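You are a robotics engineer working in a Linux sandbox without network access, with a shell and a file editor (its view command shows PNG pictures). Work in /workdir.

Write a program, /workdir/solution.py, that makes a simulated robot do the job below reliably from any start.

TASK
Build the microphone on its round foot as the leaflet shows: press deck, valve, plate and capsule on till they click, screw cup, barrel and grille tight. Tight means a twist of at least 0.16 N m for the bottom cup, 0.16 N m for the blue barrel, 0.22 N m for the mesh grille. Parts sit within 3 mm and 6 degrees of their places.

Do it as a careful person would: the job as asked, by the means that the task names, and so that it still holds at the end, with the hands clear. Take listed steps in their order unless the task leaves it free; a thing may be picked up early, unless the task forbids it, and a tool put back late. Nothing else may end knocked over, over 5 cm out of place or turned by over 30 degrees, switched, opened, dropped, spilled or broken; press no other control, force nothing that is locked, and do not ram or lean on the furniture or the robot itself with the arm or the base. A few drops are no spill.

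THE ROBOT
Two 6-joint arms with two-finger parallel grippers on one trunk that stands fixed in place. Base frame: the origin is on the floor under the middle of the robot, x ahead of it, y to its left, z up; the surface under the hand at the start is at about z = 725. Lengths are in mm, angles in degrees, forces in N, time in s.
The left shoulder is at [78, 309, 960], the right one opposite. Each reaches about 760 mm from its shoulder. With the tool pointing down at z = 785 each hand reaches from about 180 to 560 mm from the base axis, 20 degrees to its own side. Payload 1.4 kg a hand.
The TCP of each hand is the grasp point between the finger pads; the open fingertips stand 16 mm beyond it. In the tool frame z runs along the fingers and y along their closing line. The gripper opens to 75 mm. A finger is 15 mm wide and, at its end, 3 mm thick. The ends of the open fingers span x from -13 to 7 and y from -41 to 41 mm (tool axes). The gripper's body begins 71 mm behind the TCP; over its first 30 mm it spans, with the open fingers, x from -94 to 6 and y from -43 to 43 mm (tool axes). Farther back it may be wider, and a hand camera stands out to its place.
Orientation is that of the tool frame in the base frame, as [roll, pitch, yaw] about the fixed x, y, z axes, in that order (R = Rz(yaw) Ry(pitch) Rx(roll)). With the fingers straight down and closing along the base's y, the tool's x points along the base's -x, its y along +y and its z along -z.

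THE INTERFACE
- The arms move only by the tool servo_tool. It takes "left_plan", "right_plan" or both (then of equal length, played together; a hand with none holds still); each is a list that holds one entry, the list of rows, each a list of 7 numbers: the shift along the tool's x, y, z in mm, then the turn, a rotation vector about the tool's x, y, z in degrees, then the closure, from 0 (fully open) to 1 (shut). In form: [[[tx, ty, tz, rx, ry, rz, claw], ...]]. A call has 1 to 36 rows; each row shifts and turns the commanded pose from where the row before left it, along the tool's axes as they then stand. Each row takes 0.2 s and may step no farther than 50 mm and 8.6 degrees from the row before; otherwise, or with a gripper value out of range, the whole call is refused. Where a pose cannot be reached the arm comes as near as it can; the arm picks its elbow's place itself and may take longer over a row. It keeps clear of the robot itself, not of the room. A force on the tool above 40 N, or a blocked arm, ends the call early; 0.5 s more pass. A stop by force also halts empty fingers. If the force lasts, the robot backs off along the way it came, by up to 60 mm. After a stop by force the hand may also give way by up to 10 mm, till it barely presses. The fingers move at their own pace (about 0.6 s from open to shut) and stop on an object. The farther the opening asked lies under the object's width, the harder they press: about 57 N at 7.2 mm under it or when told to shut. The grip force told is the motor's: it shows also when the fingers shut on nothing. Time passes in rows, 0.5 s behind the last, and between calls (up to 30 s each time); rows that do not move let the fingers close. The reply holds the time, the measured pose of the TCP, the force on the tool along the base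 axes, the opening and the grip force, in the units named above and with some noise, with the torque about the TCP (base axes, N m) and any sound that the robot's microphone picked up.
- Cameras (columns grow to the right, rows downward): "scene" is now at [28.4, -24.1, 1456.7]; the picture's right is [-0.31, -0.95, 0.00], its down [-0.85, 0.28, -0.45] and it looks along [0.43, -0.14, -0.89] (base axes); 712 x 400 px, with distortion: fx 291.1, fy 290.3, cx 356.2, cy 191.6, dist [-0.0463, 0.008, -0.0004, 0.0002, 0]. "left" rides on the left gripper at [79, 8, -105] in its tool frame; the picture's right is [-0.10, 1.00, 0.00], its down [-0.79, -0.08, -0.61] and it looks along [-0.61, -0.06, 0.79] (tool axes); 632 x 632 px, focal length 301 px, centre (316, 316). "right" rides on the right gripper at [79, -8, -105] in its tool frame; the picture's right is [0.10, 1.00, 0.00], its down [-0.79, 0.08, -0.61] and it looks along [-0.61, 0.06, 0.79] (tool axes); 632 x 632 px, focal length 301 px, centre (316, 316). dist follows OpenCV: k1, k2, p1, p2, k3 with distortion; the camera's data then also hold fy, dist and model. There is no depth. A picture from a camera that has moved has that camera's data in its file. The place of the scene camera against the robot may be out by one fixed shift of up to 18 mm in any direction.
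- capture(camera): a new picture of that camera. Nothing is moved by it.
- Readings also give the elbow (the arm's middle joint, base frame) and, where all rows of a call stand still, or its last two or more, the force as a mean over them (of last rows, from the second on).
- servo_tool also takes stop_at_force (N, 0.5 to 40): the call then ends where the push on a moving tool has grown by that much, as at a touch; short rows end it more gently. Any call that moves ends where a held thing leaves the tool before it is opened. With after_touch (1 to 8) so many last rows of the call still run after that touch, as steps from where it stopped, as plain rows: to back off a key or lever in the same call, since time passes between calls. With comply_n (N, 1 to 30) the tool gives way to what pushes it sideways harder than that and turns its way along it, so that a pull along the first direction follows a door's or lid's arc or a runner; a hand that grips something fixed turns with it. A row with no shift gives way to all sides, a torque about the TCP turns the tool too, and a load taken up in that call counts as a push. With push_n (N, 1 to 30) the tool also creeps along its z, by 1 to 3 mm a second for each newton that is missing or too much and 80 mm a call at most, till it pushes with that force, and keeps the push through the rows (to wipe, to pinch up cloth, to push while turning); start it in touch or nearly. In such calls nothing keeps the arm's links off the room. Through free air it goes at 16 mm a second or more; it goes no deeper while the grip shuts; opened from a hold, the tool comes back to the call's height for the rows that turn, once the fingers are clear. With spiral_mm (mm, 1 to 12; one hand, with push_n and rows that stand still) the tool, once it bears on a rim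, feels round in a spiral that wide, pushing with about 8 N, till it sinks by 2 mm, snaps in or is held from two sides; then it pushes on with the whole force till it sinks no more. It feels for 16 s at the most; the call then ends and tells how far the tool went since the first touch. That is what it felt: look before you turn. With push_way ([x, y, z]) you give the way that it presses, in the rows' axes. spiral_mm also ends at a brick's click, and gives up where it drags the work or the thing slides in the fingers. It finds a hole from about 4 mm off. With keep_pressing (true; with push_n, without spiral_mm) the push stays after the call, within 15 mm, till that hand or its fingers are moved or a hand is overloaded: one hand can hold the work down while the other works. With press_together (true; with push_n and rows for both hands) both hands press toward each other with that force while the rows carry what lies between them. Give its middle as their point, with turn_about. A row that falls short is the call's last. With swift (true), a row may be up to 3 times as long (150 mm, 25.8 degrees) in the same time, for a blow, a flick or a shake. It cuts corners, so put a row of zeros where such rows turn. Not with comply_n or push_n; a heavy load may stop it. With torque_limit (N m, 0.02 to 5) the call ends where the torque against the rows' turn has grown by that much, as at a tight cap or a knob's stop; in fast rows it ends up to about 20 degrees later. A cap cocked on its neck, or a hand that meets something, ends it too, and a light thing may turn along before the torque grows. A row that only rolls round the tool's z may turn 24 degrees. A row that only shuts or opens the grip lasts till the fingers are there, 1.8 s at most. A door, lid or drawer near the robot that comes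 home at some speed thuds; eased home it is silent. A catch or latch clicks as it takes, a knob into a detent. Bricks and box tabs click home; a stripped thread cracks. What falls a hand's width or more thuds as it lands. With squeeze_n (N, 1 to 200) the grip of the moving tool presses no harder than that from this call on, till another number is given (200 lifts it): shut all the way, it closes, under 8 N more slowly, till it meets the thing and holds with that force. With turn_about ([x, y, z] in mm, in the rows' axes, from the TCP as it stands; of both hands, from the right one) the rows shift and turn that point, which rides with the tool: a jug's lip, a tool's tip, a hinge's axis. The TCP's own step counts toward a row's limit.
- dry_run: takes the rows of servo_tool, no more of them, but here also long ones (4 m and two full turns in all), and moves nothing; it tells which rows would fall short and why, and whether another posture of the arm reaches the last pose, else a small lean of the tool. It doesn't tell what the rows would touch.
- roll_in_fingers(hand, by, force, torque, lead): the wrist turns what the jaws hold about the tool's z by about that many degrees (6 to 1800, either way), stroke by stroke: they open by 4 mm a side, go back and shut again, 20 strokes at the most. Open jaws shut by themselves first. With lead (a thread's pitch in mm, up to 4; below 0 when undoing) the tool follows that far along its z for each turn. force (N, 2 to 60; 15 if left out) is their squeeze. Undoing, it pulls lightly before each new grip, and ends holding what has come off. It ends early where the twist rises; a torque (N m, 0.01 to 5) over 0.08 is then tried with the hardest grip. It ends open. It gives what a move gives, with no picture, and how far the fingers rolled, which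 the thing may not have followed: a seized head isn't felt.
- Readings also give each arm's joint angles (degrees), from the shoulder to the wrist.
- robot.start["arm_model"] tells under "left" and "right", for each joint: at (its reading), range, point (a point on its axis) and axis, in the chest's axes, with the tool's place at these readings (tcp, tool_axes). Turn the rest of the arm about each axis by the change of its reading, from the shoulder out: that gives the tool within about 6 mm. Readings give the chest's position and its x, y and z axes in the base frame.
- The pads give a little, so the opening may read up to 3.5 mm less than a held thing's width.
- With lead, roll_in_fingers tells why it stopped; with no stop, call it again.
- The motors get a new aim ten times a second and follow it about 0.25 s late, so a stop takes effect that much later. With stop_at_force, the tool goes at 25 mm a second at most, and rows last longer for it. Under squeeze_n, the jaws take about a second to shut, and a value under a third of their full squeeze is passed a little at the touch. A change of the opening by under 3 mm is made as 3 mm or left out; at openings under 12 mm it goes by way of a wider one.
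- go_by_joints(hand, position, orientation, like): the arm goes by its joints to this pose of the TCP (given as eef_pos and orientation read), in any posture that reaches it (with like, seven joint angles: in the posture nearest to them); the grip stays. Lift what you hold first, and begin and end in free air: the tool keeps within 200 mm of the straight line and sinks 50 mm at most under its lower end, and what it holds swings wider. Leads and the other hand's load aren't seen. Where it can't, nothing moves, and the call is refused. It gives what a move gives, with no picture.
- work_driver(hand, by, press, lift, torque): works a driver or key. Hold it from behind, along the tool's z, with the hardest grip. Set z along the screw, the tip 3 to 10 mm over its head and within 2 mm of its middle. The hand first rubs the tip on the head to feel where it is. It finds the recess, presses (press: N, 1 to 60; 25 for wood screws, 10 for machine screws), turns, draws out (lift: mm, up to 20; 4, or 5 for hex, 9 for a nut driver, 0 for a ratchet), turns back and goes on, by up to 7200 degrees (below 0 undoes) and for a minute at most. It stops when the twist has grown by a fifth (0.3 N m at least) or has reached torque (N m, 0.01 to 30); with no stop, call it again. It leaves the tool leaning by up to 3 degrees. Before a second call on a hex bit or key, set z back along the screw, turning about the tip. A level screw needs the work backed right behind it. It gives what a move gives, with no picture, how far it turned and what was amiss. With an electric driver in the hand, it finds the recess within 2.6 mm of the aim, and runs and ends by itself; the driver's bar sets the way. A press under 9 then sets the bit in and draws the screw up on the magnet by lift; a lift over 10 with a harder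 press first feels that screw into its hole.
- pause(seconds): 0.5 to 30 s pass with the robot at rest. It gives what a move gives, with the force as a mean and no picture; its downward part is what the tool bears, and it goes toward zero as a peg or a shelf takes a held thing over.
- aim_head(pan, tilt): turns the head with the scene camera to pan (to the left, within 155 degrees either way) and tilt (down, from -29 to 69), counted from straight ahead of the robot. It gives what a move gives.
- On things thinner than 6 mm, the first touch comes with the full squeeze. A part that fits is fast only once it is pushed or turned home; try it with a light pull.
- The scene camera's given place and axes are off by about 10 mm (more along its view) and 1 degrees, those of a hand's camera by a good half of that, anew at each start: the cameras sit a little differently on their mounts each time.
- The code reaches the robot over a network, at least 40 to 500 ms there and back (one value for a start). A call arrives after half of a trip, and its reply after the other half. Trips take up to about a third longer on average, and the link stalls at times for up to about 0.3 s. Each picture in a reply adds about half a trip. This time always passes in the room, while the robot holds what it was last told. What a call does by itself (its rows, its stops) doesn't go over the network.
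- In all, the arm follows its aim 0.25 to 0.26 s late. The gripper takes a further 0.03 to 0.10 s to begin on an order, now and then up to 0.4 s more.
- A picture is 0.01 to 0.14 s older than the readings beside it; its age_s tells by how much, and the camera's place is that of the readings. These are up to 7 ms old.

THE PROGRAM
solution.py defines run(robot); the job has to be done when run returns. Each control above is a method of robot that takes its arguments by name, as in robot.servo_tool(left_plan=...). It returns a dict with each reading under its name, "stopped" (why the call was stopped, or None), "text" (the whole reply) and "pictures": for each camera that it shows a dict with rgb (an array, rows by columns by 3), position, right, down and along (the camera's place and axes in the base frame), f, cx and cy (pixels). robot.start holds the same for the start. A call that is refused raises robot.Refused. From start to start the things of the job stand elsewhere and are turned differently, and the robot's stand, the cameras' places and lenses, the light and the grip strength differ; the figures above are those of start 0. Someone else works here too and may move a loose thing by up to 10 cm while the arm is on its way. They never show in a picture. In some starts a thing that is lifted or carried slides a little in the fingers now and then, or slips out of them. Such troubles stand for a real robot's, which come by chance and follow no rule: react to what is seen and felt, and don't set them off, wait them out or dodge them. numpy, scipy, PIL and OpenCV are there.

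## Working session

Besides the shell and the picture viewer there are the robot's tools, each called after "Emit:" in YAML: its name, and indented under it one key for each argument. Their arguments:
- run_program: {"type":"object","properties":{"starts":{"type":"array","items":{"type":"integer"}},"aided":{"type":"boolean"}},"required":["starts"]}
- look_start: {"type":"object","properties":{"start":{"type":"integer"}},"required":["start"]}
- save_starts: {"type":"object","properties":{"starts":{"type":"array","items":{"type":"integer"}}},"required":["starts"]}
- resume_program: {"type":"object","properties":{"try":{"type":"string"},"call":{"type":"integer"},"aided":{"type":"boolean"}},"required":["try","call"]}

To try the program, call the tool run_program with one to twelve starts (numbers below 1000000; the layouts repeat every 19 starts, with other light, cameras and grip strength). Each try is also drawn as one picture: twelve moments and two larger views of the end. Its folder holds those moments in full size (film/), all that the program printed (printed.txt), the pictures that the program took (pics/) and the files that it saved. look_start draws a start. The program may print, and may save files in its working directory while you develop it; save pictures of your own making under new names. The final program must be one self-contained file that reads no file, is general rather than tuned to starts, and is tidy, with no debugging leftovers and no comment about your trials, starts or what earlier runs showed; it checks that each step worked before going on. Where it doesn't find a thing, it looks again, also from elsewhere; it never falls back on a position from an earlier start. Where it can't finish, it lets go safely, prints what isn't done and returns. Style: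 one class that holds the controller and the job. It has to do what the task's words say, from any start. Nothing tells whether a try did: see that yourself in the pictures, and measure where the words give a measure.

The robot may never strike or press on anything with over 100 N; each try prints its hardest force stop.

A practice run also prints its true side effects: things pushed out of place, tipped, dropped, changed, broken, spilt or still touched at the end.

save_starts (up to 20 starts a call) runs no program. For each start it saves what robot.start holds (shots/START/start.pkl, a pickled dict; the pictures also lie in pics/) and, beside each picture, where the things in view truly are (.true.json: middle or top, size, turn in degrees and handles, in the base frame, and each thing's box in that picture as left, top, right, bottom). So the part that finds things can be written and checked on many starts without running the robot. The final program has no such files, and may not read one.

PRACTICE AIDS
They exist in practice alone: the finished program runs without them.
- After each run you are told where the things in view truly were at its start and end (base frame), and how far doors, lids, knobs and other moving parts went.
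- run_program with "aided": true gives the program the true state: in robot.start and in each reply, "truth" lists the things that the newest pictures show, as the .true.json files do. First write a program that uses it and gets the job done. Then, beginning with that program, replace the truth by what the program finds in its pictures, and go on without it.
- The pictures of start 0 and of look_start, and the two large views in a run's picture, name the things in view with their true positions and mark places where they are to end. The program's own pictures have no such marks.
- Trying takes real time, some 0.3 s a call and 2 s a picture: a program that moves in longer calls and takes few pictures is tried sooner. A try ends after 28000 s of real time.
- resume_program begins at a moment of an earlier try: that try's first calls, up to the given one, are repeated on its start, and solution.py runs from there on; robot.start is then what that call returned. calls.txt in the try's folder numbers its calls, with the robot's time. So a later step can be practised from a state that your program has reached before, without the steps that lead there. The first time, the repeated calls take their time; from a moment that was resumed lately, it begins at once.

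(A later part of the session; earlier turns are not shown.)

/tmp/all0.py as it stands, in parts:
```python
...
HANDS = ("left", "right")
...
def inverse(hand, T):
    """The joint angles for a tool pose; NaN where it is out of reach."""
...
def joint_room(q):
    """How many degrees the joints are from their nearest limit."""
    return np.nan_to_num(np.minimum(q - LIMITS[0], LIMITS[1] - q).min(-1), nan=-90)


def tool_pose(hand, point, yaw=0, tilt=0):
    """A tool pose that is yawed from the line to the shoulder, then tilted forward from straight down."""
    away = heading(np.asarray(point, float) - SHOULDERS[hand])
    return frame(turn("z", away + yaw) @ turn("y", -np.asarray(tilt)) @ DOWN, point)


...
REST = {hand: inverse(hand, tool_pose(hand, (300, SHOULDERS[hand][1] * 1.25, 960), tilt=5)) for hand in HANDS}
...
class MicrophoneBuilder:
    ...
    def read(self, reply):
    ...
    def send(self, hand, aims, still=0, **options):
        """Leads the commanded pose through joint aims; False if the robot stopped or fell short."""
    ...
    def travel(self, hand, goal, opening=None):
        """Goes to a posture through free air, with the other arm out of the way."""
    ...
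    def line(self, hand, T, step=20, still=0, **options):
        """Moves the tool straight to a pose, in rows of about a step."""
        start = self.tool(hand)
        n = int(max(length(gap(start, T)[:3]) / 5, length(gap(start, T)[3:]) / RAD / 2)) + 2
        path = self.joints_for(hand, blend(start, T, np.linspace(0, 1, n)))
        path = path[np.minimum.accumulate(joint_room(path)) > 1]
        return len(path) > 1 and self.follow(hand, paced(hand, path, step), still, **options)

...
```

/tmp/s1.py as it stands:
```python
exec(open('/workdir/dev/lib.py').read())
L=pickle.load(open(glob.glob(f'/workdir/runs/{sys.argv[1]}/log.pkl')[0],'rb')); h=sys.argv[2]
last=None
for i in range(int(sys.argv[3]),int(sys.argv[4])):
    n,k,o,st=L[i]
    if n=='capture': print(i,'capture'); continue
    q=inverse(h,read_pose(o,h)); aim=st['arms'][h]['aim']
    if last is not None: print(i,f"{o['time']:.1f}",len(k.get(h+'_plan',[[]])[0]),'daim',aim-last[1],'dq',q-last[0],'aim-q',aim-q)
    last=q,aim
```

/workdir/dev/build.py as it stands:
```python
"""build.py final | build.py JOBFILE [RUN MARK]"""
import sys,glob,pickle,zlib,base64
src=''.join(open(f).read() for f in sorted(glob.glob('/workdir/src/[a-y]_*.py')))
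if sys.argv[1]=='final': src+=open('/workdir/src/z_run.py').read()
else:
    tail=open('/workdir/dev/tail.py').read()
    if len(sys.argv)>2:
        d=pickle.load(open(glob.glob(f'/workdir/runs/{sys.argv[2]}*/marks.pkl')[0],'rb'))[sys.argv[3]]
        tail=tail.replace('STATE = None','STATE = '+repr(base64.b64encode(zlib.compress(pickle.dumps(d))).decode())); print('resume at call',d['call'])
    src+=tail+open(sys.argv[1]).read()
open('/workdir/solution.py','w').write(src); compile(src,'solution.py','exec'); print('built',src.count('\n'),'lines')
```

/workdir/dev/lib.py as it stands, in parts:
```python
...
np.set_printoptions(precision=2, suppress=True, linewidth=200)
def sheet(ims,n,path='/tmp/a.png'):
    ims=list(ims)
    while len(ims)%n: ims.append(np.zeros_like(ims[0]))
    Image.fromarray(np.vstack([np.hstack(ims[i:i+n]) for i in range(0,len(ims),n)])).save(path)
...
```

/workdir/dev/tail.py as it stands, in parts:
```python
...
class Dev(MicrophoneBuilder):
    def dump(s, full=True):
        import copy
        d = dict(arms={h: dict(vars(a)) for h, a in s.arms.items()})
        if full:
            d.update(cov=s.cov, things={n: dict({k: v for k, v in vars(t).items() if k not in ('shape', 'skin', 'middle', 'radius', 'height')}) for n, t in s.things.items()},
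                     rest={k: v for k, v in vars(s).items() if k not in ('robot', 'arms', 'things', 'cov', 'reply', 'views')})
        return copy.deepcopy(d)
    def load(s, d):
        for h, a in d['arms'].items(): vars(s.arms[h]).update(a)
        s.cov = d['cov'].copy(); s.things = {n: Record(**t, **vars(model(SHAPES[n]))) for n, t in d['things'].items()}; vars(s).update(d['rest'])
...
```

```bash
cd /workdir; python /tmp/s1.py 010_start8 right 19 75 2>&1 | head -70; python /tmp/s1.py 010_start8 left 19 60 | head -45
```

```text
19 capture
21 capture
22 40.9 5 daim [ 0.1   4.44  1.6  -5.83 -0.12  0.09] dq [ 0.11  4.37  1.8  -6.18 -0.1   0.01] aim-q [ 0.44  1.25  0.52 -0.55 -0.57 -0.59]
23 capture
24 42.8 3 daim [ 0.06  1.35  0.25 -1.51 -0.14  0.05] dq [ 0.06  1.22  0.36 -1.49 -0.01 -0.04] aim-q [ 0.43  1.37  0.41 -0.58 -0.7  -0.51]
25 43.9 2 daim [ 0.16  1.31 -1.18 -0.74 -0.08  0.  ] dq [ 0.1   1.42 -0.17 -0.34  0.01  0.01] aim-q [ 0.49  1.26 -0.6  -0.97 -0.79 -0.51]
26 45.0 2 daim [ 0.08  0.47  1.27 -0.96 -0.09  0.  ] dq [ 0.    0.77  0.1  -0.98 -0.09  0.  ] aim-q [ 0.57  0.95  0.57 -0.95 -0.78 -0.51]
27 46.0 2 daim [ 0.08 -1.06  0.11 -0.3   0.    0.  ] dq [ 0.1  -0.1   0.46 -0.77 -0.16  0.  ] aim-q [ 0.54  0.    0.23 -0.47 -0.63 -0.51]
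28 47.1 2 daim [ 0.    1.08 -1.4   1.42  1.16  0.  ] dq [ 0.17  0.06 -0.16  0.3   0.08 -0.02] aim-q [ 0.37  1.02 -1.02  0.64  0.46 -0.49]
29 48.2 2 daim [-0.63  0.   -0.16  0.12  0.    0.  ] dq [-0.2   0.06 -0.41  0.26  0.11 -0.1 ] aim-q [-0.06  0.96 -0.77  0.5   0.35 -0.39]
30 49.3 2 daim [ 0.   -1.07  1.32 -1.13  0.    0.  ] dq [-0.01 -0.08  0.13 -0.25  0.02 -0.01] aim-q [-0.06 -0.03  0.42 -0.38  0.33 -0.38]
31 50.4 2 daim [0.   0.   0.1  1.13 0.   0.  ] dq [ 0.02 -0.01  0.04  0.16 -0.02 -0.08] aim-q [-0.08 -0.02  0.47  0.58  0.35 -0.31]
32 52.0 1 daim [0. 0. 0. 0. 0. 0.] dq [-0.06  0.02 -0.03  0.12 -0.01  0.04] aim-q [-0.02 -0.03  0.51  0.46  0.36 -0.35]
33 53.8 6 daim [-0.23 -6.91 -3.97  9.69 -0.01 -0.13] dq [-0.2  -5.5  -2.32  9.23  0.04 -0.09] aim-q [-0.04 -1.45 -1.14  0.93  0.3  -0.38]
34 capture
35 60.2 20 daim [-59.62 -24.16  46.14 -19.99  -1.6   57.41] dq [-59.14 -26.18  44.08 -17.96  -0.77  56.15] aim-q [-0.53  0.57  0.92 -1.11 -0.52  0.88]
36 capture
37 62.2 4 daim [ 1.53  6.4   2.23 -9.27 -1.2   0.87] dq [ 0.52  6.38  2.33 -9.1  -1.12  1.09] aim-q [ 0.48  0.59  0.82 -1.28 -0.59  0.66]
38 63.5 2 daim [ 0.    0.56  0.5  -1.87  1.25  0.  ] dq [ 0.15  0.5   0.59 -2.24  0.17  0.21] aim-q [ 0.34  0.65  0.73 -0.92  0.49  0.45]
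39 64.5 2 daim [-0.57  0.89  0.08 -0.76  0.08 -1.07] dq [-0.12  0.74  0.58 -1.04  0.03 -0.12] aim-q [-0.11  0.8   0.23 -0.63  0.54 -0.5 ]
40 65.6 2 daim [ 0.    0.56 -1.5  -0.2   0.    0.  ] dq [-0.05  0.41 -0.39 -0.17 -0.02 -0.05] aim-q [-0.06  0.96 -0.89 -0.66  0.55 -0.45]
41 66.5 1 daim [ 0.    0.13  0.06 -0.2  -1.33  0.02] dq [-0.05  0.11 -0.11 -0.05 -0.22 -0.04] aim-q [-0.01  0.97 -0.72 -0.81 -0.56 -0.39]
42 67.4 1 daim [ 0.   -1.33 -0.06  1.4   1.33 -0.02] dq [ 0.06 -0.07 -0.03  0.02  0.06  0.06] aim-q [-0.08 -0.28 -0.76  0.57  0.7  -0.47]
43 68.5 1 daim [0. 0. 0. 0. 0. 0.] dq [-0.09  0.01 -0.1  -0.01  0.2  -0.1 ] aim-q [ 0.01 -0.29 -0.66  0.58  0.5  -0.37]
44 70.4 6 daim [ -0.06 -10.18  -2.84  12.81   0.05  -0.06] dq [ 0.13 -9.22 -2.81 12.82  0.01  0.04] aim-q [-0.17 -1.25 -0.69  0.57  0.54 -0.48]
45 capture
46 77.1 21 daim [ 50.83  48.98 -90.22  26.97   4.49 -58.54] dq [ 50.48  45.98 -89.17  26.45   4.23 -58.04] aim-q [ 0.17  1.75 -1.74  1.1   0.8  -0.98]
47 capture
48 79.3 5 daim [-0.46  1.32  6.7  -8.09 -0.03  0.08] dq [-0.18  1.36  4.7  -6.64  0.19 -0.06] aim-q [-0.11  1.71  0.27 -0.35  0.58 -0.84]
49 capture
50 81.2 3 daim [-0.25  0.37  1.6  -2.09  0.11 -0.24] dq [-0.06  0.49  1.47 -1.76  0.02 -0.16] aim-q [-0.3   1.59  0.39 -0.68  0.67 -0.91]
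51 82.3 2 daim [-0.2   0.93  0.36 -0.74  0.1  -0.41] dq [ 0.    0.68  0.61 -0.8  -0.02 -0.59] aim-q [-0.51  1.84  0.14 -0.63  0.79 -0.72]
52 83.4 2 daim [-0.2   0.58  0.05 -0.53  0.12  0.  ] dq [-0.26  0.64  0.12 -0.63  0.22 -0.16] aim-q [-0.44  1.78  0.07 -0.52  0.69 -0.56]
53 84.5 2 daim [ 0.5   0.12  0.04 -0.17 -1.11  1.13] dq [ 0.1   0.37  0.06 -0.15 -0.16  0.09] aim-q [-0.04  1.52  0.05 -0.54 -0.26  0.49]
54 85.5 2 daim [-0.51 -1.24  0.    0.    0.    0.21] dq [-0.15  0.01 -0.13  0.02  0.    0.05] aim-q [-0.4   0.27  0.18 -0.56 -0.26  0.65]
55 86.6 2 daim [ 0.55 -0.22  0.1   0.    0.    0.  ] dq [ 0.14  0.    0.05 -0.05 -0.01  0.04] aim-q [ 0.02  0.05  0.23 -0.52 -0.25  0.61]
56 87.7 2 daim [-0.49 -0.22  0.06  0.    0.    0.  ] dq [-0.14 -0.08  0.11 -0.03  0.01 -0.04] aim-q [-0.33 -0.09  0.17 -0.49 -0.26  0.65]
57 88.8 2 daim [ 0.56 -0.15 -1.15  0.    0.    0.  ] dq [ 0.23  0.   -0.04 -0.06  0.01  0.03] aim-q [-0.   -0.25 -0.93 -0.43 -0.27  0.62]
58 89.9 2 daim [-0.57 -0.15  0.    1.09  0.    0.  ] dq [-0.24  0.03 -0.03 -0.   -0.01  0.05] aim-q [-0.33 -0.42 -0.91  0.66 -0.25  0.57]
59 91.5 1 daim [0. 0. 0. 0. 0. 0.] dq [-0.02  0.15 -0.31  0.25 -0.01 -0.02] aim-q [-0.31 -0.58 -0.6   0.41 -0.24  0.59]
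60 92.8 3 daim [ 0.   -4.54 -2.4  -2.34 -0.32 -0.08] dq [-0.07 -0.35  0.23 -0.29 -0.05  0.05] aim-q [-0.24 -4.78 -3.22 -1.64 -0.51  0.46]
61 94.6 6 daim [-0.2  -3.64 -6.34 10.65 -0.04 -1.09] dq [-0.06 -2.08 -5.56  9.13 -0.19 -0.11] aim-q [-0.38 -6.33 -4.   -0.12 -0.37 -0.51]
62 capture
63 98.0 10 daim [ 18.85 -28.73  61.06 -28.62  -0.14   3.96] dq [ 18.09 -30.21  57.98 -27.14  -0.37   2.71] aim-q [ 0.38 -4.86 -0.91 -1.59 -0.13  0.74]
64 capture
65 99.9 4 daim [ 0.11  5.42  2.08 -6.19  1.17  0.12] dq [ 0.08  2.2   2.   -5.35  0.59  0.1 ] aim-q [ 0.42 -1.63 -0.84 -2.43  0.45  0.76]
66 101.0 2 daim [ 0.2   1.32  0.77 -1.82 -1.27  0.23] dq [ 0.11  1.32  0.59 -1.63 -0.27  0.19] aim-q [ 0.52 -1.63 -0.66 -2.62 -0.54  0.8 ]
67 102.1 2 daim [ 0.12  0.61  0.37 -0.97  0.    0.  ] dq [ 0.23  0.41  0.68 -1.6  -0.11  0.24] aim-q [ 0.41 -1.43 -0.97 -1.99 -0.43  0.57]
68 103.1 2 daim [-0.54  0.45 -1.29  1.23  1.11  0.  ] dq [-0.11  0.24 -0.07  0.04  0.16  0.08] aim-q [-0.02 -1.22 -2.19 -0.81  0.52  0.49]
69 104.2 2 daim [ 0.    0.23 -0.12  0.17  0.   -1.06] dq [ 0.07  0.21  0.05 -0.06  0.01 -0.13] aim-q [-0.09 -1.2  -2.37 -0.58  0.5  -0.44]
70 105.3 2 daim [0.   3.37 3.24 0.95 0.21 0.05] dq [-0.05  0.37 -0.09  0.22 -0.01 -0.16] aim-q [-0.04  1.8   0.97  0.15  0.73 -0.23]
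71 106.2 1 daim [ 0.   -1.44 -1.44 -0.06 -0.02 -0.  ] dq [ 0.02 -0.05  0.   -0.05  0.    0.02] aim-q [-0.06  0.41 -0.47  0.15  0.71 -0.26]
72 107.7 1 daim [0. 0. 0. 0. 0. 0.] dq [ 0.01 -0.03 -0.01  0.03 -0.12  0.11] aim-q [-0.07  0.44 -0.46  0.12  0.83 -0.37]
73 109.6 6 daim [-0.19 -6.01 -2.8   9.21 -0.09 -0.19] dq [-0.23 -4.35 -2.27  8.55  0.26 -0.16] aim-q [-0.03 -1.22 -1.    0.78  0.48 -0.4 ]
74 capture
19 capture
21 capture
22 40.9 0 daim [0. 0. 0. 0. 0. 0.] dq [ 0.01  0.07 -0.06  0.09 -0.    0.01] aim-q [ 0.36 -1.    0.6   0.35 -0.52 -0.17]
23 capture
24 42.8 0 daim [0. 0. 0. 0. 0. 0.] dq [ 0.01 -0.02  0.02 -0.   -0.    0.01] aim-q [ 0.35 -0.98  0.58  0.35 -0.52 -0.18]
25 43.9 0 daim [0. 0. 0. 0. 0. 0.] dq [ 0.01 -0.02  0.04 -0.02 -0.    0.01] aim-q [ 0.34 -0.96  0.53  0.37 -0.52 -0.18]
26 45.0 0 daim [0. 0. 0. 0. 0. 0.] dq [0. 0. 0. 0. 0. 0.] aim-q [ 0.34 -0.96  0.53  0.37 -0.52 -0.18]
27 46.0 0 daim [0. 0. 0. 0. 0. 0.] dq [ 0.01 -0.02  0.02 -0.   -0.    0.01] aim-q [ 0.34 -0.94  0.51  0.37 -0.52 -0.19]
28 47.1 0 daim [0. 0. 0. 0. 0. 0.] dq [ 0.01 -0.    0.   -0.    0.01 -0.09] aim-q [ 0.33 -0.94  0.51  0.37 -0.53 -0.1 ]
29 48.2 0 daim [0. 0. 0. 0. 0. 0.] dq [ 0.01 -0.02  0.02 -0.   -0.    0.01] aim-q [ 0.32 -0.92  0.49  0.37 -0.53 -0.1 ]
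30 49.3 0 daim [0. 0. 0. 0. 0. 0.] dq [0. 0. 0. 0. 0. 0.] aim-q [ 0.32 -0.92  0.49  0.37 -0.53 -0.1 ]
31 50.4 0 daim [0. 0. 0. 0. 0. 0.] dq [0. 0. 0. 0. 0. 0.] aim-q [ 0.32 -0.92  0.49  0.37 -0.53 -0.1 ]
32 52.0 0 daim [0. 0. 0. 0. 0. 0.] dq [0. 0. 0. 0. 0. 0.] aim-q [ 0.32 -0.92  0.49  0.37 -0.53 -0.1 ]
33 53.8 0 daim [0. 0. 0. 0. 0. 0.] dq [ 0.01 -0.02  0.02 -0.   -0.    0.01] aim-q [ 0.31 -0.89  0.47  0.37 -0.53 -0.11]
34 capture
35 60.2 0 daim [0. 0. 0. 0. 0. 0.] dq [-0.   -0.07  0.07 -0.    0.   -0.  ] aim-q [ 0.32 -0.83  0.4   0.38 -0.53 -0.11]
36 capture
37 62.2 0 daim [0. 0. 0. 0. 0. 0.] dq [0. 0. 0. 0. 0. 0.] aim-q [ 0.32 -0.83  0.4   0.38 -0.53 -0.11]
38 63.5 0 daim [0. 0. 0. 0. 0. 0.] dq [ 0.01 -0.02  0.02 -0.   -0.    0.01] aim-q [ 0.31 -0.81  0.38  0.38 -0.53 -0.12]
39 64.5 0 daim [0. 0. 0. 0. 0. 0.] dq [0. 0. 0. 0. 0. 0.] aim-q [ 0.31 -0.81  0.38  0.38 -0.53 -0.12]
40 65.6 0 daim [0. 0. 0. 0. 0. 0.] dq [ 0.05 -0.05  0.07 -0.02 -0.1   0.05] aim-q [ 0.26 -0.76  0.31  0.4  -0.43 -0.17]
41 66.5 0 daim [0. 0. 0. 0. 0. 0.] dq [0. 0. 0. 0. 0. 0.] aim-q [ 0.26 -0.76  0.31  0.4  -0.43 -0.17]
42 67.4 0 daim [0. 0. 0. 0. 0. 0.] dq [0. 0. 0. 0. 0. 0.] aim-q [ 0.26 -0.76  0.31  0.4  -0.43 -0.17]
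43 68.5 0 daim [0. 0. 0. 0. 0. 0.] dq [ 0.01 -0.02  0.02 -0.   -0.    0.01] aim-q [ 0.25 -0.74  0.29  0.4  -0.42 -0.17]
44 70.4 0 daim [0. 0. 0. 0. 0. 0.] dq [ 0.    0.09 -0.08  0.09 -0.    0.  ] aim-q [ 0.25 -0.83  0.37  0.31 -0.42 -0.17]
45 capture
46 77.1 0 daim [0. 0. 0. 0. 0. 0.] dq [-0.01 -0.05  0.05 -0.    0.   -0.01] aim-q [ 0.26 -0.78  0.32  0.31 -0.42 -0.17]
47 capture
48 79.3 0 daim [0. 0. 0. 0. 0. 0.] dq [ 0.01 -0.02  0.02 -0.   -0.    0.01] aim-q [ 0.25 -0.76  0.3   0.31 -0.42 -0.17]
49 capture
50 81.2 0 daim [0. 0. 0. 0. 0. 0.] dq [ 0.01 -0.02  0.02 -0.   -0.    0.01] aim-q [ 0.25 -0.74  0.28  0.31 -0.42 -0.18]
51 82.3 0 daim [0. 0. 0. 0. 0. 0.] dq [0. 0. 0. 0. 0. 0.] aim-q [ 0.25 -0.74  0.28  0.31 -0.42 -0.18]
52 83.4 0 daim [0. 0. 0. 0. 0. 0.] dq [0. 0. 0. 0. 0. 0.] aim-q [ 0.25 -0.74  0.28  0.31 -0.42 -0.18]
53 84.5 0 daim [0. 0. 0. 0. 0. 0.] dq [-0.02 -0.01  0.01 -0.    0.   -0.02] aim-q [ 0.27 -0.74  0.28  0.31 -0.43 -0.16]
54 85.5 0 daim [0. 0. 0. 0. 0. 0.] dq [ 0.08 -0.07  0.02  0.04 -0.01  0.08] aim-q [ 0.18 -0.67  0.25  0.27 -0.42 -0.24]
55 86.6 0 daim [0. 0. 0. 0. 0. 0.] dq [0. 0. 0. 0. 0. 0.] aim-q [ 0.18 -0.67  0.25  0.27 -0.42 -0.24]
56 87.7 0 daim [0. 0. 0. 0. 0. 0.] dq [0. 0. 0. 0. 0. 0.] aim-q [ 0.18 -0.67  0.25  0.27 -0.42 -0.24]
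57 88.8 0 daim [0. 0. 0. 0. 0. 0.] dq [0. 0. 0. 0. 0. 0.] aim-q [ 0.18 -0.67  0.25  0.27 -0.42 -0.24]
58 89.9 0 daim [0. 0. 0. 0. 0. 0.] dq [ 0.01 -0.02  0.02 -0.   -0.    0.01] aim-q [ 0.18 -0.65  0.23  0.27 -0.42 -0.25]
59 91.5 0 daim [0. 0. 0. 0. 0. 0.] dq [0. 0. 0. 0. 0. 0.] aim-q [ 0.18 -0.65  0.23  0.27 -0.42 -0.25]
```

```bash
cd /workdir; cat > /tmp/j_fric.py <<'E'
def job(b):
    out=[]
    for hand,side in zip(HANDS,(1,-1)):
        arm=b.arms[hand]
        poses=[((285,-30,900),0),((285,-30,960),0),((300,side*300,870),0),((540,side*150,870),25),((620,side*100,870),45)]
        for p,tilt in poses:
            q=inverse(hand,tool_pose(hand,p,tilt=tilt))
            if not joint_room(q)>5: print('skip',hand,p); continue
            b.travel(hand,q,75); b.send(hand,[],still=3); rec=[]
            amp=np.array([.45,1,-.6,-.5,.5,.5])
            for s in np.r_[np.arange(0,3.01,.25),np.arange(2.75,-3.01,-.25),np.arange(-2.75,3.01,.25)]:
                b.send(hand,[q+s*amp],still=2); rec.append((b.reply['time'],arm.aim.copy(),arm.q.copy(),arm.force.copy()))
            rec2=[]
            for s in (-3,3):
                b.send(hand,[q+s*amp]); rec2.append((b.reply['time'],arm.aim.copy(),arm.q.copy()))
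                for k in range(5):
                    b.read(b.robot.pause(seconds=.5)); rec2.append((b.reply['time'],arm.aim.copy(),arm.q.copy()))
            out.append((hand,p,q,rec,rec2))
        b.travel(hand,REST[hand])
    pickle.dump(out,open('fric.pkl','wb'))
E
python dev/build.py /tmp/j_fric.py; cat dev/fake.py | head -60
```

```text
built 1403 lines
"""kinematic stand-in that only catches typos and unreachable poses: fake.py START"""
import pickle,sys,runpy,json,os
exec(open('/workdir/dev/lib.py').read())
class Fake:
    class Refused(Exception): pass
    def __init__(s,n=0):
        s.start=pickle.load(open(f'/workdir/shots/{n}/start.pkl','rb')); s.start['truth']=[t for c in ('scene','left','right') for t in json.load(open(f'/workdir/shots/{n}/pics/000_{c}.true.json'))['things']]
        s.st={k:v for k,v in s.start.items() if k not in('arm_model','truth','pictures')}; s.T={h:read_pose(s.start,h) for h in HANDS}; s.b=None
    def out(s,dt):
        for h in HANDS:
            T=s.T[h]; s.st[h+'_eef_pos']=list(T[:3,3]); s.st[h+'_orientation']=list(Rotation.from_matrix(T[:3,:3]).as_euler('xyz',degrees=True))
        s.st['time']=round(s.st['time']+dt,1); return dict(s.st)
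    def servo_tool(s,**k):
        for h in HANDS:
            if h+'_plan' in k:
                rows=k[h+'_plan'][0]; assert 1<=len(rows)<=36
                for r in rows:
                    assert length(r[:3])<=50 and length(r[3:6])<=8.6 and 0<=r[6]<=1,r
                    T=s.T[h]@nudge(np.r_[r[:3],np.radians(r[3:6])])
                    if joint_room(inverse(h,T))<-1: print('FAKE: short',inverse(h,T)); break
                    s.T[h]=T
                s.st[h+'_gripper_width']=max(75*(1-r[6]),PARTS[s.name].width if r[6]==1 else 0)
        return s.out(.2*len(rows)+.7)
    def go_by_joints(s,hand,position,orientation,like):
        s.T[hand]=frame(Rotation.from_euler('xyz',orientation,degrees=True).as_matrix(),position); return s.out(1)
    def capture(s,camera): return dict(stopped=None,pictures={camera:s.start['pictures'][camera]})
    def __getattr__(s,n): return lambda **k: s.out(5)
os.chdir('/tmp'); f=Fake(int(sys.argv[1]) if len(sys.argv)>1 else 0)
g=runpy.run_path('/workdir/solution.py'); M=g['MicrophoneBuilder']; G=g['run'].__globals__
G['DEAD_BAND']*=0; G['STIFFNESS']*=1e6
def observe(s,view,name,*a,**k): view.last=Record(score=1,surprise=0); return True
def find_board(s,views):
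    if G['FULL']['board'] not in s.robot.truth: s.robot.truth[G['FULL']['board']]=dict(centre=[570,-30,737],yaw=-90,tilt=0)
    s.set_thing('board',s.true_pose('board'),spread(1,1)); return True
take0=M.take
def take(s,name,*a,**k): f.name=name; return take0(s,name,*a,**k)
M.observe=observe; M.find_board=find_board; M.take=take
t0=time.time(); g['run'](f); print('sim time',f.st['time'],'cpu',time.time()-t0)
```

Emit:
run_program:
  starts: [16,17,18]
  aided: true

```text
start 16: the program ran to its end; ended at 1032 s after 680 calls; force stops 0; side effects: none; picture: runs/011_start16/film.png
truly, at the start (base frame, mm): round microphone foot middle [558.0, -59.0, 761.0], turned 142.0 degrees; copper transformer middle [633.0, 133.0, 748.0], turned -33.0 degrees; green circuit card middle [461.0, 198.0, 767.0], turned -90.0 degrees; red trim ring middle [570.0, -232.0, 741.0], turned 112.0 degrees; yellow windscreen middle [390.0, -237.0, 758.0], turned -31.0 degrees; bottom cup middle [475.0, 148.0, 751.0], turned 2.0 degrees; valve deck middle [570.0, 208.0, 752.0], turned 171.0 degrees; slim glass valve middle [575.0, 80.0, 746.0], turned 149.0 degrees; blue barrel middle [358.0, 274.0, 748.0], turned 158.0 degrees; capsule plate middle [389.0, -84.0, 736.0], turned -22.0 degrees; gold capsule middle [428.0, -8.0, 745.0], turned -165.0 degrees; mesh grille middle [363.0, -354.0, 748.0], turned 108.0 degrees; teal t-shirt middle [553.0, 465.0, 760.0], its own corners (two of the hem, then the upper outer ends) [[473.0, 471.0, 727.0], [552.0, 491.0, 726.0], [571.0, 367.0, 726.0], [493.0, 538.0, 728.0]], the middle of its top edge [646.0, 413.0, 727.0], 18% lying open; red synth plug middle [450.0, -426.0, 744.0], turned 0.0 degrees; microphone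 parts board middle [570.0, -30.0, 737.0], turned -90.0 degrees; red synth plug middle [487.0, -426.0, 744.0], turned 0.0 degrees
truly, at the end (base frame, mm): round microphone foot middle [558.0, -59.0, 761.0], turned 142.0 degrees; copper transformer middle [633.0, 133.0, 748.0], turned -33.0 degrees; green circuit card middle [461.0, 198.0, 767.0], turned -90.0 degrees; red trim ring middle [570.0, -232.0, 741.0], turned 112.0 degrees; yellow windscreen middle [390.0, -237.0, 758.0], turned -31.0 degrees; bottom cup middle [475.0, 148.0, 751.0], turned 2.0 degrees; valve deck middle [570.0, 208.0, 752.0], turned 171.0 degrees; slim glass valve middle [575.0, 80.0, 746.0], turned 149.0 degrees; blue barrel middle [358.0, 274.0, 748.0], turned 158.0 degrees; capsule plate middle [389.0, -84.0, 736.0], turned -22.0 degrees; gold capsule middle [428.0, -8.0, 745.0], turned -165.0 degrees; mesh grille middle [363.0, -354.0, 748.0], turned 108.0 degrees; red synth plug middle [450.0, -426.0, 744.0], turned 0.0 degrees; red synth plug middle [487.0, -426.0, 744.0], turned 0.0 degrees; blue synth plug middle [524.0, -426.0, 744.0], turned 0.0 degrees; red synth lead middle [469.0, -550.0, 740.0]
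skip left (285, -30, 960)

start 17: the program ran to its end; ended at 843 s after 680 calls; force stops 0; side effects: none; picture: runs/011_start17/film.png
truly, at the start (base frame, mm): round microphone foot middle [572.0, -3.0, 761.0], turned -144.0 degrees; copper transformer middle [534.0, 199.0, 748.0], turned 33.0 degrees; green circuit card middle [411.0, 198.0, 767.0], turned -90.0 degrees; red trim ring middle [570.0, -237.0, 741.0], turned -83.0 degrees; yellow windscreen middle [347.0, -331.0, 759.0], turned -23.0 degrees; bottom cup middle [410.0, 125.0, 751.0], turned -90.0 degrees; valve deck middle [512.0, 121.0, 752.0], turned 89.0 degrees; slim glass valve middle [399.0, 89.0, 746.0], turned 95.0 degrees; blue barrel middle [381.0, 282.0, 760.0], turned 70.0 degrees; capsule plate middle [325.0, 27.0, 736.0], turned -132.0 degrees; gold capsule middle [447.0, -178.0, 745.0], turned 26.0 degrees; mesh grille middle [323.0, -235.0, 748.0], turned -43.0 degrees; red synth plug middle [400.0, -426.0, 744.0], turned 0.0 degrees; red synth plug middle [437.0, -426.0, 744.0], turned 0.0 degrees; microphone parts board middle [520.0, -30.0, 737.0], turned -90.0 degrees; blue synth plug middle [474.0, -426.0, 744.0], turned 0.0 degrees
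truly, at the end (base frame, mm): round microphone foot middle [572.0, -3.0, 761.0], turned -144.0 degrees; copper transformer middle [534.0, 199.0, 748.0], turned 33.0 degrees; green circuit card middle [411.0, 198.0, 767.0], turned -90.0 degrees; red trim ring middle [570.0, -237.0, 741.0], turned -83.0 degrees; yellow windscreen middle [347.0, -331.0, 759.0], turned -23.0 degrees; bottom cup middle [410.0, 125.0, 751.0], turned -90.0 degrees; valve deck middle [512.0, 121.0, 752.0], turned 89.0 degrees; slim glass valve middle [399.0, 89.0, 746.0], turned 95.0 degrees; blue barrel middle [381.0, 282.0, 760.0], turned 70.0 degrees; capsule plate middle [325.0, 27.0, 736.0], turned -132.0 degrees; gold capsule middle [447.0, -178.0, 745.0], turned 26.0 degrees; mesh grille middle [323.0, -235.0, 748.0], turned -43.0 degrees; red synth plug middle [400.0, -426.0, 744.0], turned 0.0 degrees; red synth plug middle [437.0, -426.0, 744.0], turned 0.0 degrees; blue synth plug middle [474.0, -426.0, 744.0], turned 0.0 degrees; teal t-shirt middle [503.0, 465.0, 760.0], its own corners (two of the hem, then the upper outer ends) [[423.0, 471.0, 727.0], [502.0, 491.0, 726.0], [521.0, 367.0, 726.0], [443.0, 538.0, 728.0]], the middle of its top edge [596.0, 413.0, 727.0], 18% lying open
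skip left (285, -30, 960)

start 18: the program ran to its end; ended at 881 s after 679 calls; force stops 0; side effects: none; picture: runs/011_start18/film.png
truly, at the start (base frame, mm): round microphone foot middle [581.0, -109.0, 761.0], turned 156.0 degrees; copper transformer middle [520.0, 139.0, 748.0], turned -11.0 degrees; green circuit card middle [461.0, 148.0, 767.0], turned -90.0 degrees; red trim ring middle [569.0, -282.0, 741.0], turned 83.0 degrees; yellow windscreen middle [379.0, -383.0, 752.0], turned -20.0 degrees; bottom cup middle [460.0, 75.0, 751.0], turned -90.0 degrees; valve deck middle [554.0, 69.0, 752.0], turned 13.0 degrees; slim glass valve middle [515.0, 0.0, 746.0], turned 106.0 degrees; blue barrel middle [435.0, 247.0, 760.0], turned -6.0 degrees; capsule plate middle [375.0, -69.0, 736.0], turned -43.0 degrees; gold capsule middle [382.0, -169.0, 733.0], turned 28.0 degrees; mesh grille middle [418.0, -295.0, 760.0], turned 124.0 degrees; red synth plug middle [450.0, -476.0, 744.0], turned 0.0 degrees; red synth plug middle [487.0, -476.0, 744.0], turned 0.0 degrees; microphone parts board middle [570.0, -80.0, 737.0], turned -90.0 degrees; blue synth plug middle [524.0, -476.0, 744.0], turned 0.0 degrees
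truly, at the end (base frame, mm): round microphone foot middle [581.0, -109.0, 761.0], turned 156.0 degrees; copper transformer middle [520.0, 139.0, 748.0], turned -11.0 degrees; green circuit card middle [461.0, 148.0, 767.0], turned -90.0 degrees; red trim ring middle [569.0, -282.0, 741.0], turned 83.0 degrees; yellow windscreen middle [379.0, -383.0, 752.0], turned -20.0 degrees; bottom cup middle [460.0, 75.0, 751.0], turned -90.0 degrees; valve deck middle [554.0, 69.0, 752.0], turned 13.0 degrees; slim glass valve middle [515.0, 0.0, 746.0], turned 106.0 degrees; blue barrel middle [435.0, 247.0, 760.0], turned -6.0 degrees; capsule plate middle [375.0, -69.0, 736.0], turned -43.0 degrees; gold capsule middle [382.0, -169.0, 733.0], turned 28.0 degrees; mesh grille middle [418.0, -295.0, 760.0], turned 124.0 degrees; red synth plug middle [450.0, -476.0, 744.0], turned 0.0 degrees; red synth plug middle [487.0, -476.0, 744.0], turned 0.0 degrees; blue synth plug middle [524.0, -476.0, 744.0], turned 0.0 degrees; teal t-shirt middle [553.0, 415.0, 760.0], its own corners (two of the hem, then the upper outer ends) [[473.0, 421.0, 727.0], [552.0, 441.0, 726.0], [571.0, 317.0, 726.0], [493.0, 488.0, 728.0]], the middle of its top edge [646.0, 363.0, 727.0], 18% lying open
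skip left (285, -30, 960)
```

```bash
cd /workdir; cat > /tmp/f1.py <<'E'
exec(open('/workdir/dev/lib.py').read())
import matplotlib; matplotlib.use('Agg'); import matplotlib.pyplot as plt
fig,ax=plt.subplots(3,6,figsize=(18,10))
for r,s in enumerate((16,17,18)):
    out=pickle.load(open(f'runs/011_start{s}/fric.pkl','rb'))
    for k,(hand,p,q,rec,rec2) in enumerate(out):
        A=np.array([x[1] for x in rec]); Q=np.array([x[2] for x in rec])
        for j in range(6):
            ax[r,j].plot(A[:,j]-q[j],Q[:,j]-q[j],'-' if hand=='left' else '--',lw=.8,label=f'{hand[0]}{p[0]},{p[2]}'); ax[r,j].grid(True); ax[r,j].set_title(f'{s} J{j+1}')
ax[0,0].legend(fontsize=7); plt.tight_layout(); plt.savefig('/tmp/a.png',dpi=80)
E
python /tmp/f1.py 2>&1 | tail -3
```

```text
    import matplotlib; matplotlib.use('Agg'); import matplotlib.pyplot as plt
    ^^^^^^^^^^^^^^^^^
ModuleNotFoundError: No module named 'matplotlib'
```

```bash
cd /workdir; cat >> dev/lib.py <<'E'
def plot(series,w=300,h=300,title='',lim=None,dots=False):
    im=np.full((h,w,3),255,np.uint8); P=np.vstack(series); lo,hi=(P.min(0),P.max(0)) if lim is None else map(np.array,lim)
    f=lambda p:((np.array(p)-lo)/(hi-lo+1e-9)*[w-20,-(h-20)]+[10,h-10])
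    for a in (0,1):
        st=10**np.floor(np.log10((hi-lo)[a]+1e-9)); st=st/2 if (hi-lo)[a]/st<3 else st
        for v in np.arange(np.ceil(lo[a]/st)*st,hi[a]+1e-9,st):
            p0,p1=lo.astype(float).copy(),hi.astype(float).copy(); p0[a]=p1[a]=v
            cv2.line(im,tuple(f(p0).astype(int)),tuple(f(p1).astype(int)),(215,215,215),1); cv2.putText(im,f'{v:g}'[:5],tuple((f(p0)+[1,-1]).astype(int)),0,.3,(90,90,90),1)
    C=[(255,0,0),(0,150,0),(0,0,255),(200,120,0),(200,0,200),(0,170,170),(0,0,0),(130,130,130),(120,60,0),(100,100,255)]
    for k,s in enumerate(series):
        if dots:
            for p in f(s): cv2.circle(im,tuple(p.astype(int)),2,C[k%10],-1)
        else: cv2.polylines(im,[(f(s)*16).astype(np.int32)],False,C[k%10],1,cv2.LINE_AA,4)
    cv2.putText(im,title,(30,12),0,.42,(0,0,0),1); return im
E
cat > /tmp/f1.py <<'E'
exec(open('/workdir/dev/lib.py').read())
ims=[]
for r,s in enumerate((16,17)):
    out=pickle.load(open(f'runs/011_start{s}/fric.pkl','rb'))
    for j in range(6):
        S=[]
        for k,(hand,p,q,rec,rec2) in enumerate(out):
            A=np.array([x[1] for x in rec]); Q=np.array([x[2] for x in rec]); S.append(np.c_[A[:,j]-q[j],Q[:,j]-q[j]])
        ims.append(plot(S,400,300,f'{s} J{j+1}'))
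sheet(ims,3)
E
python /tmp/f1.py 2>&1 | tail -3
```

```text
(no output)
```

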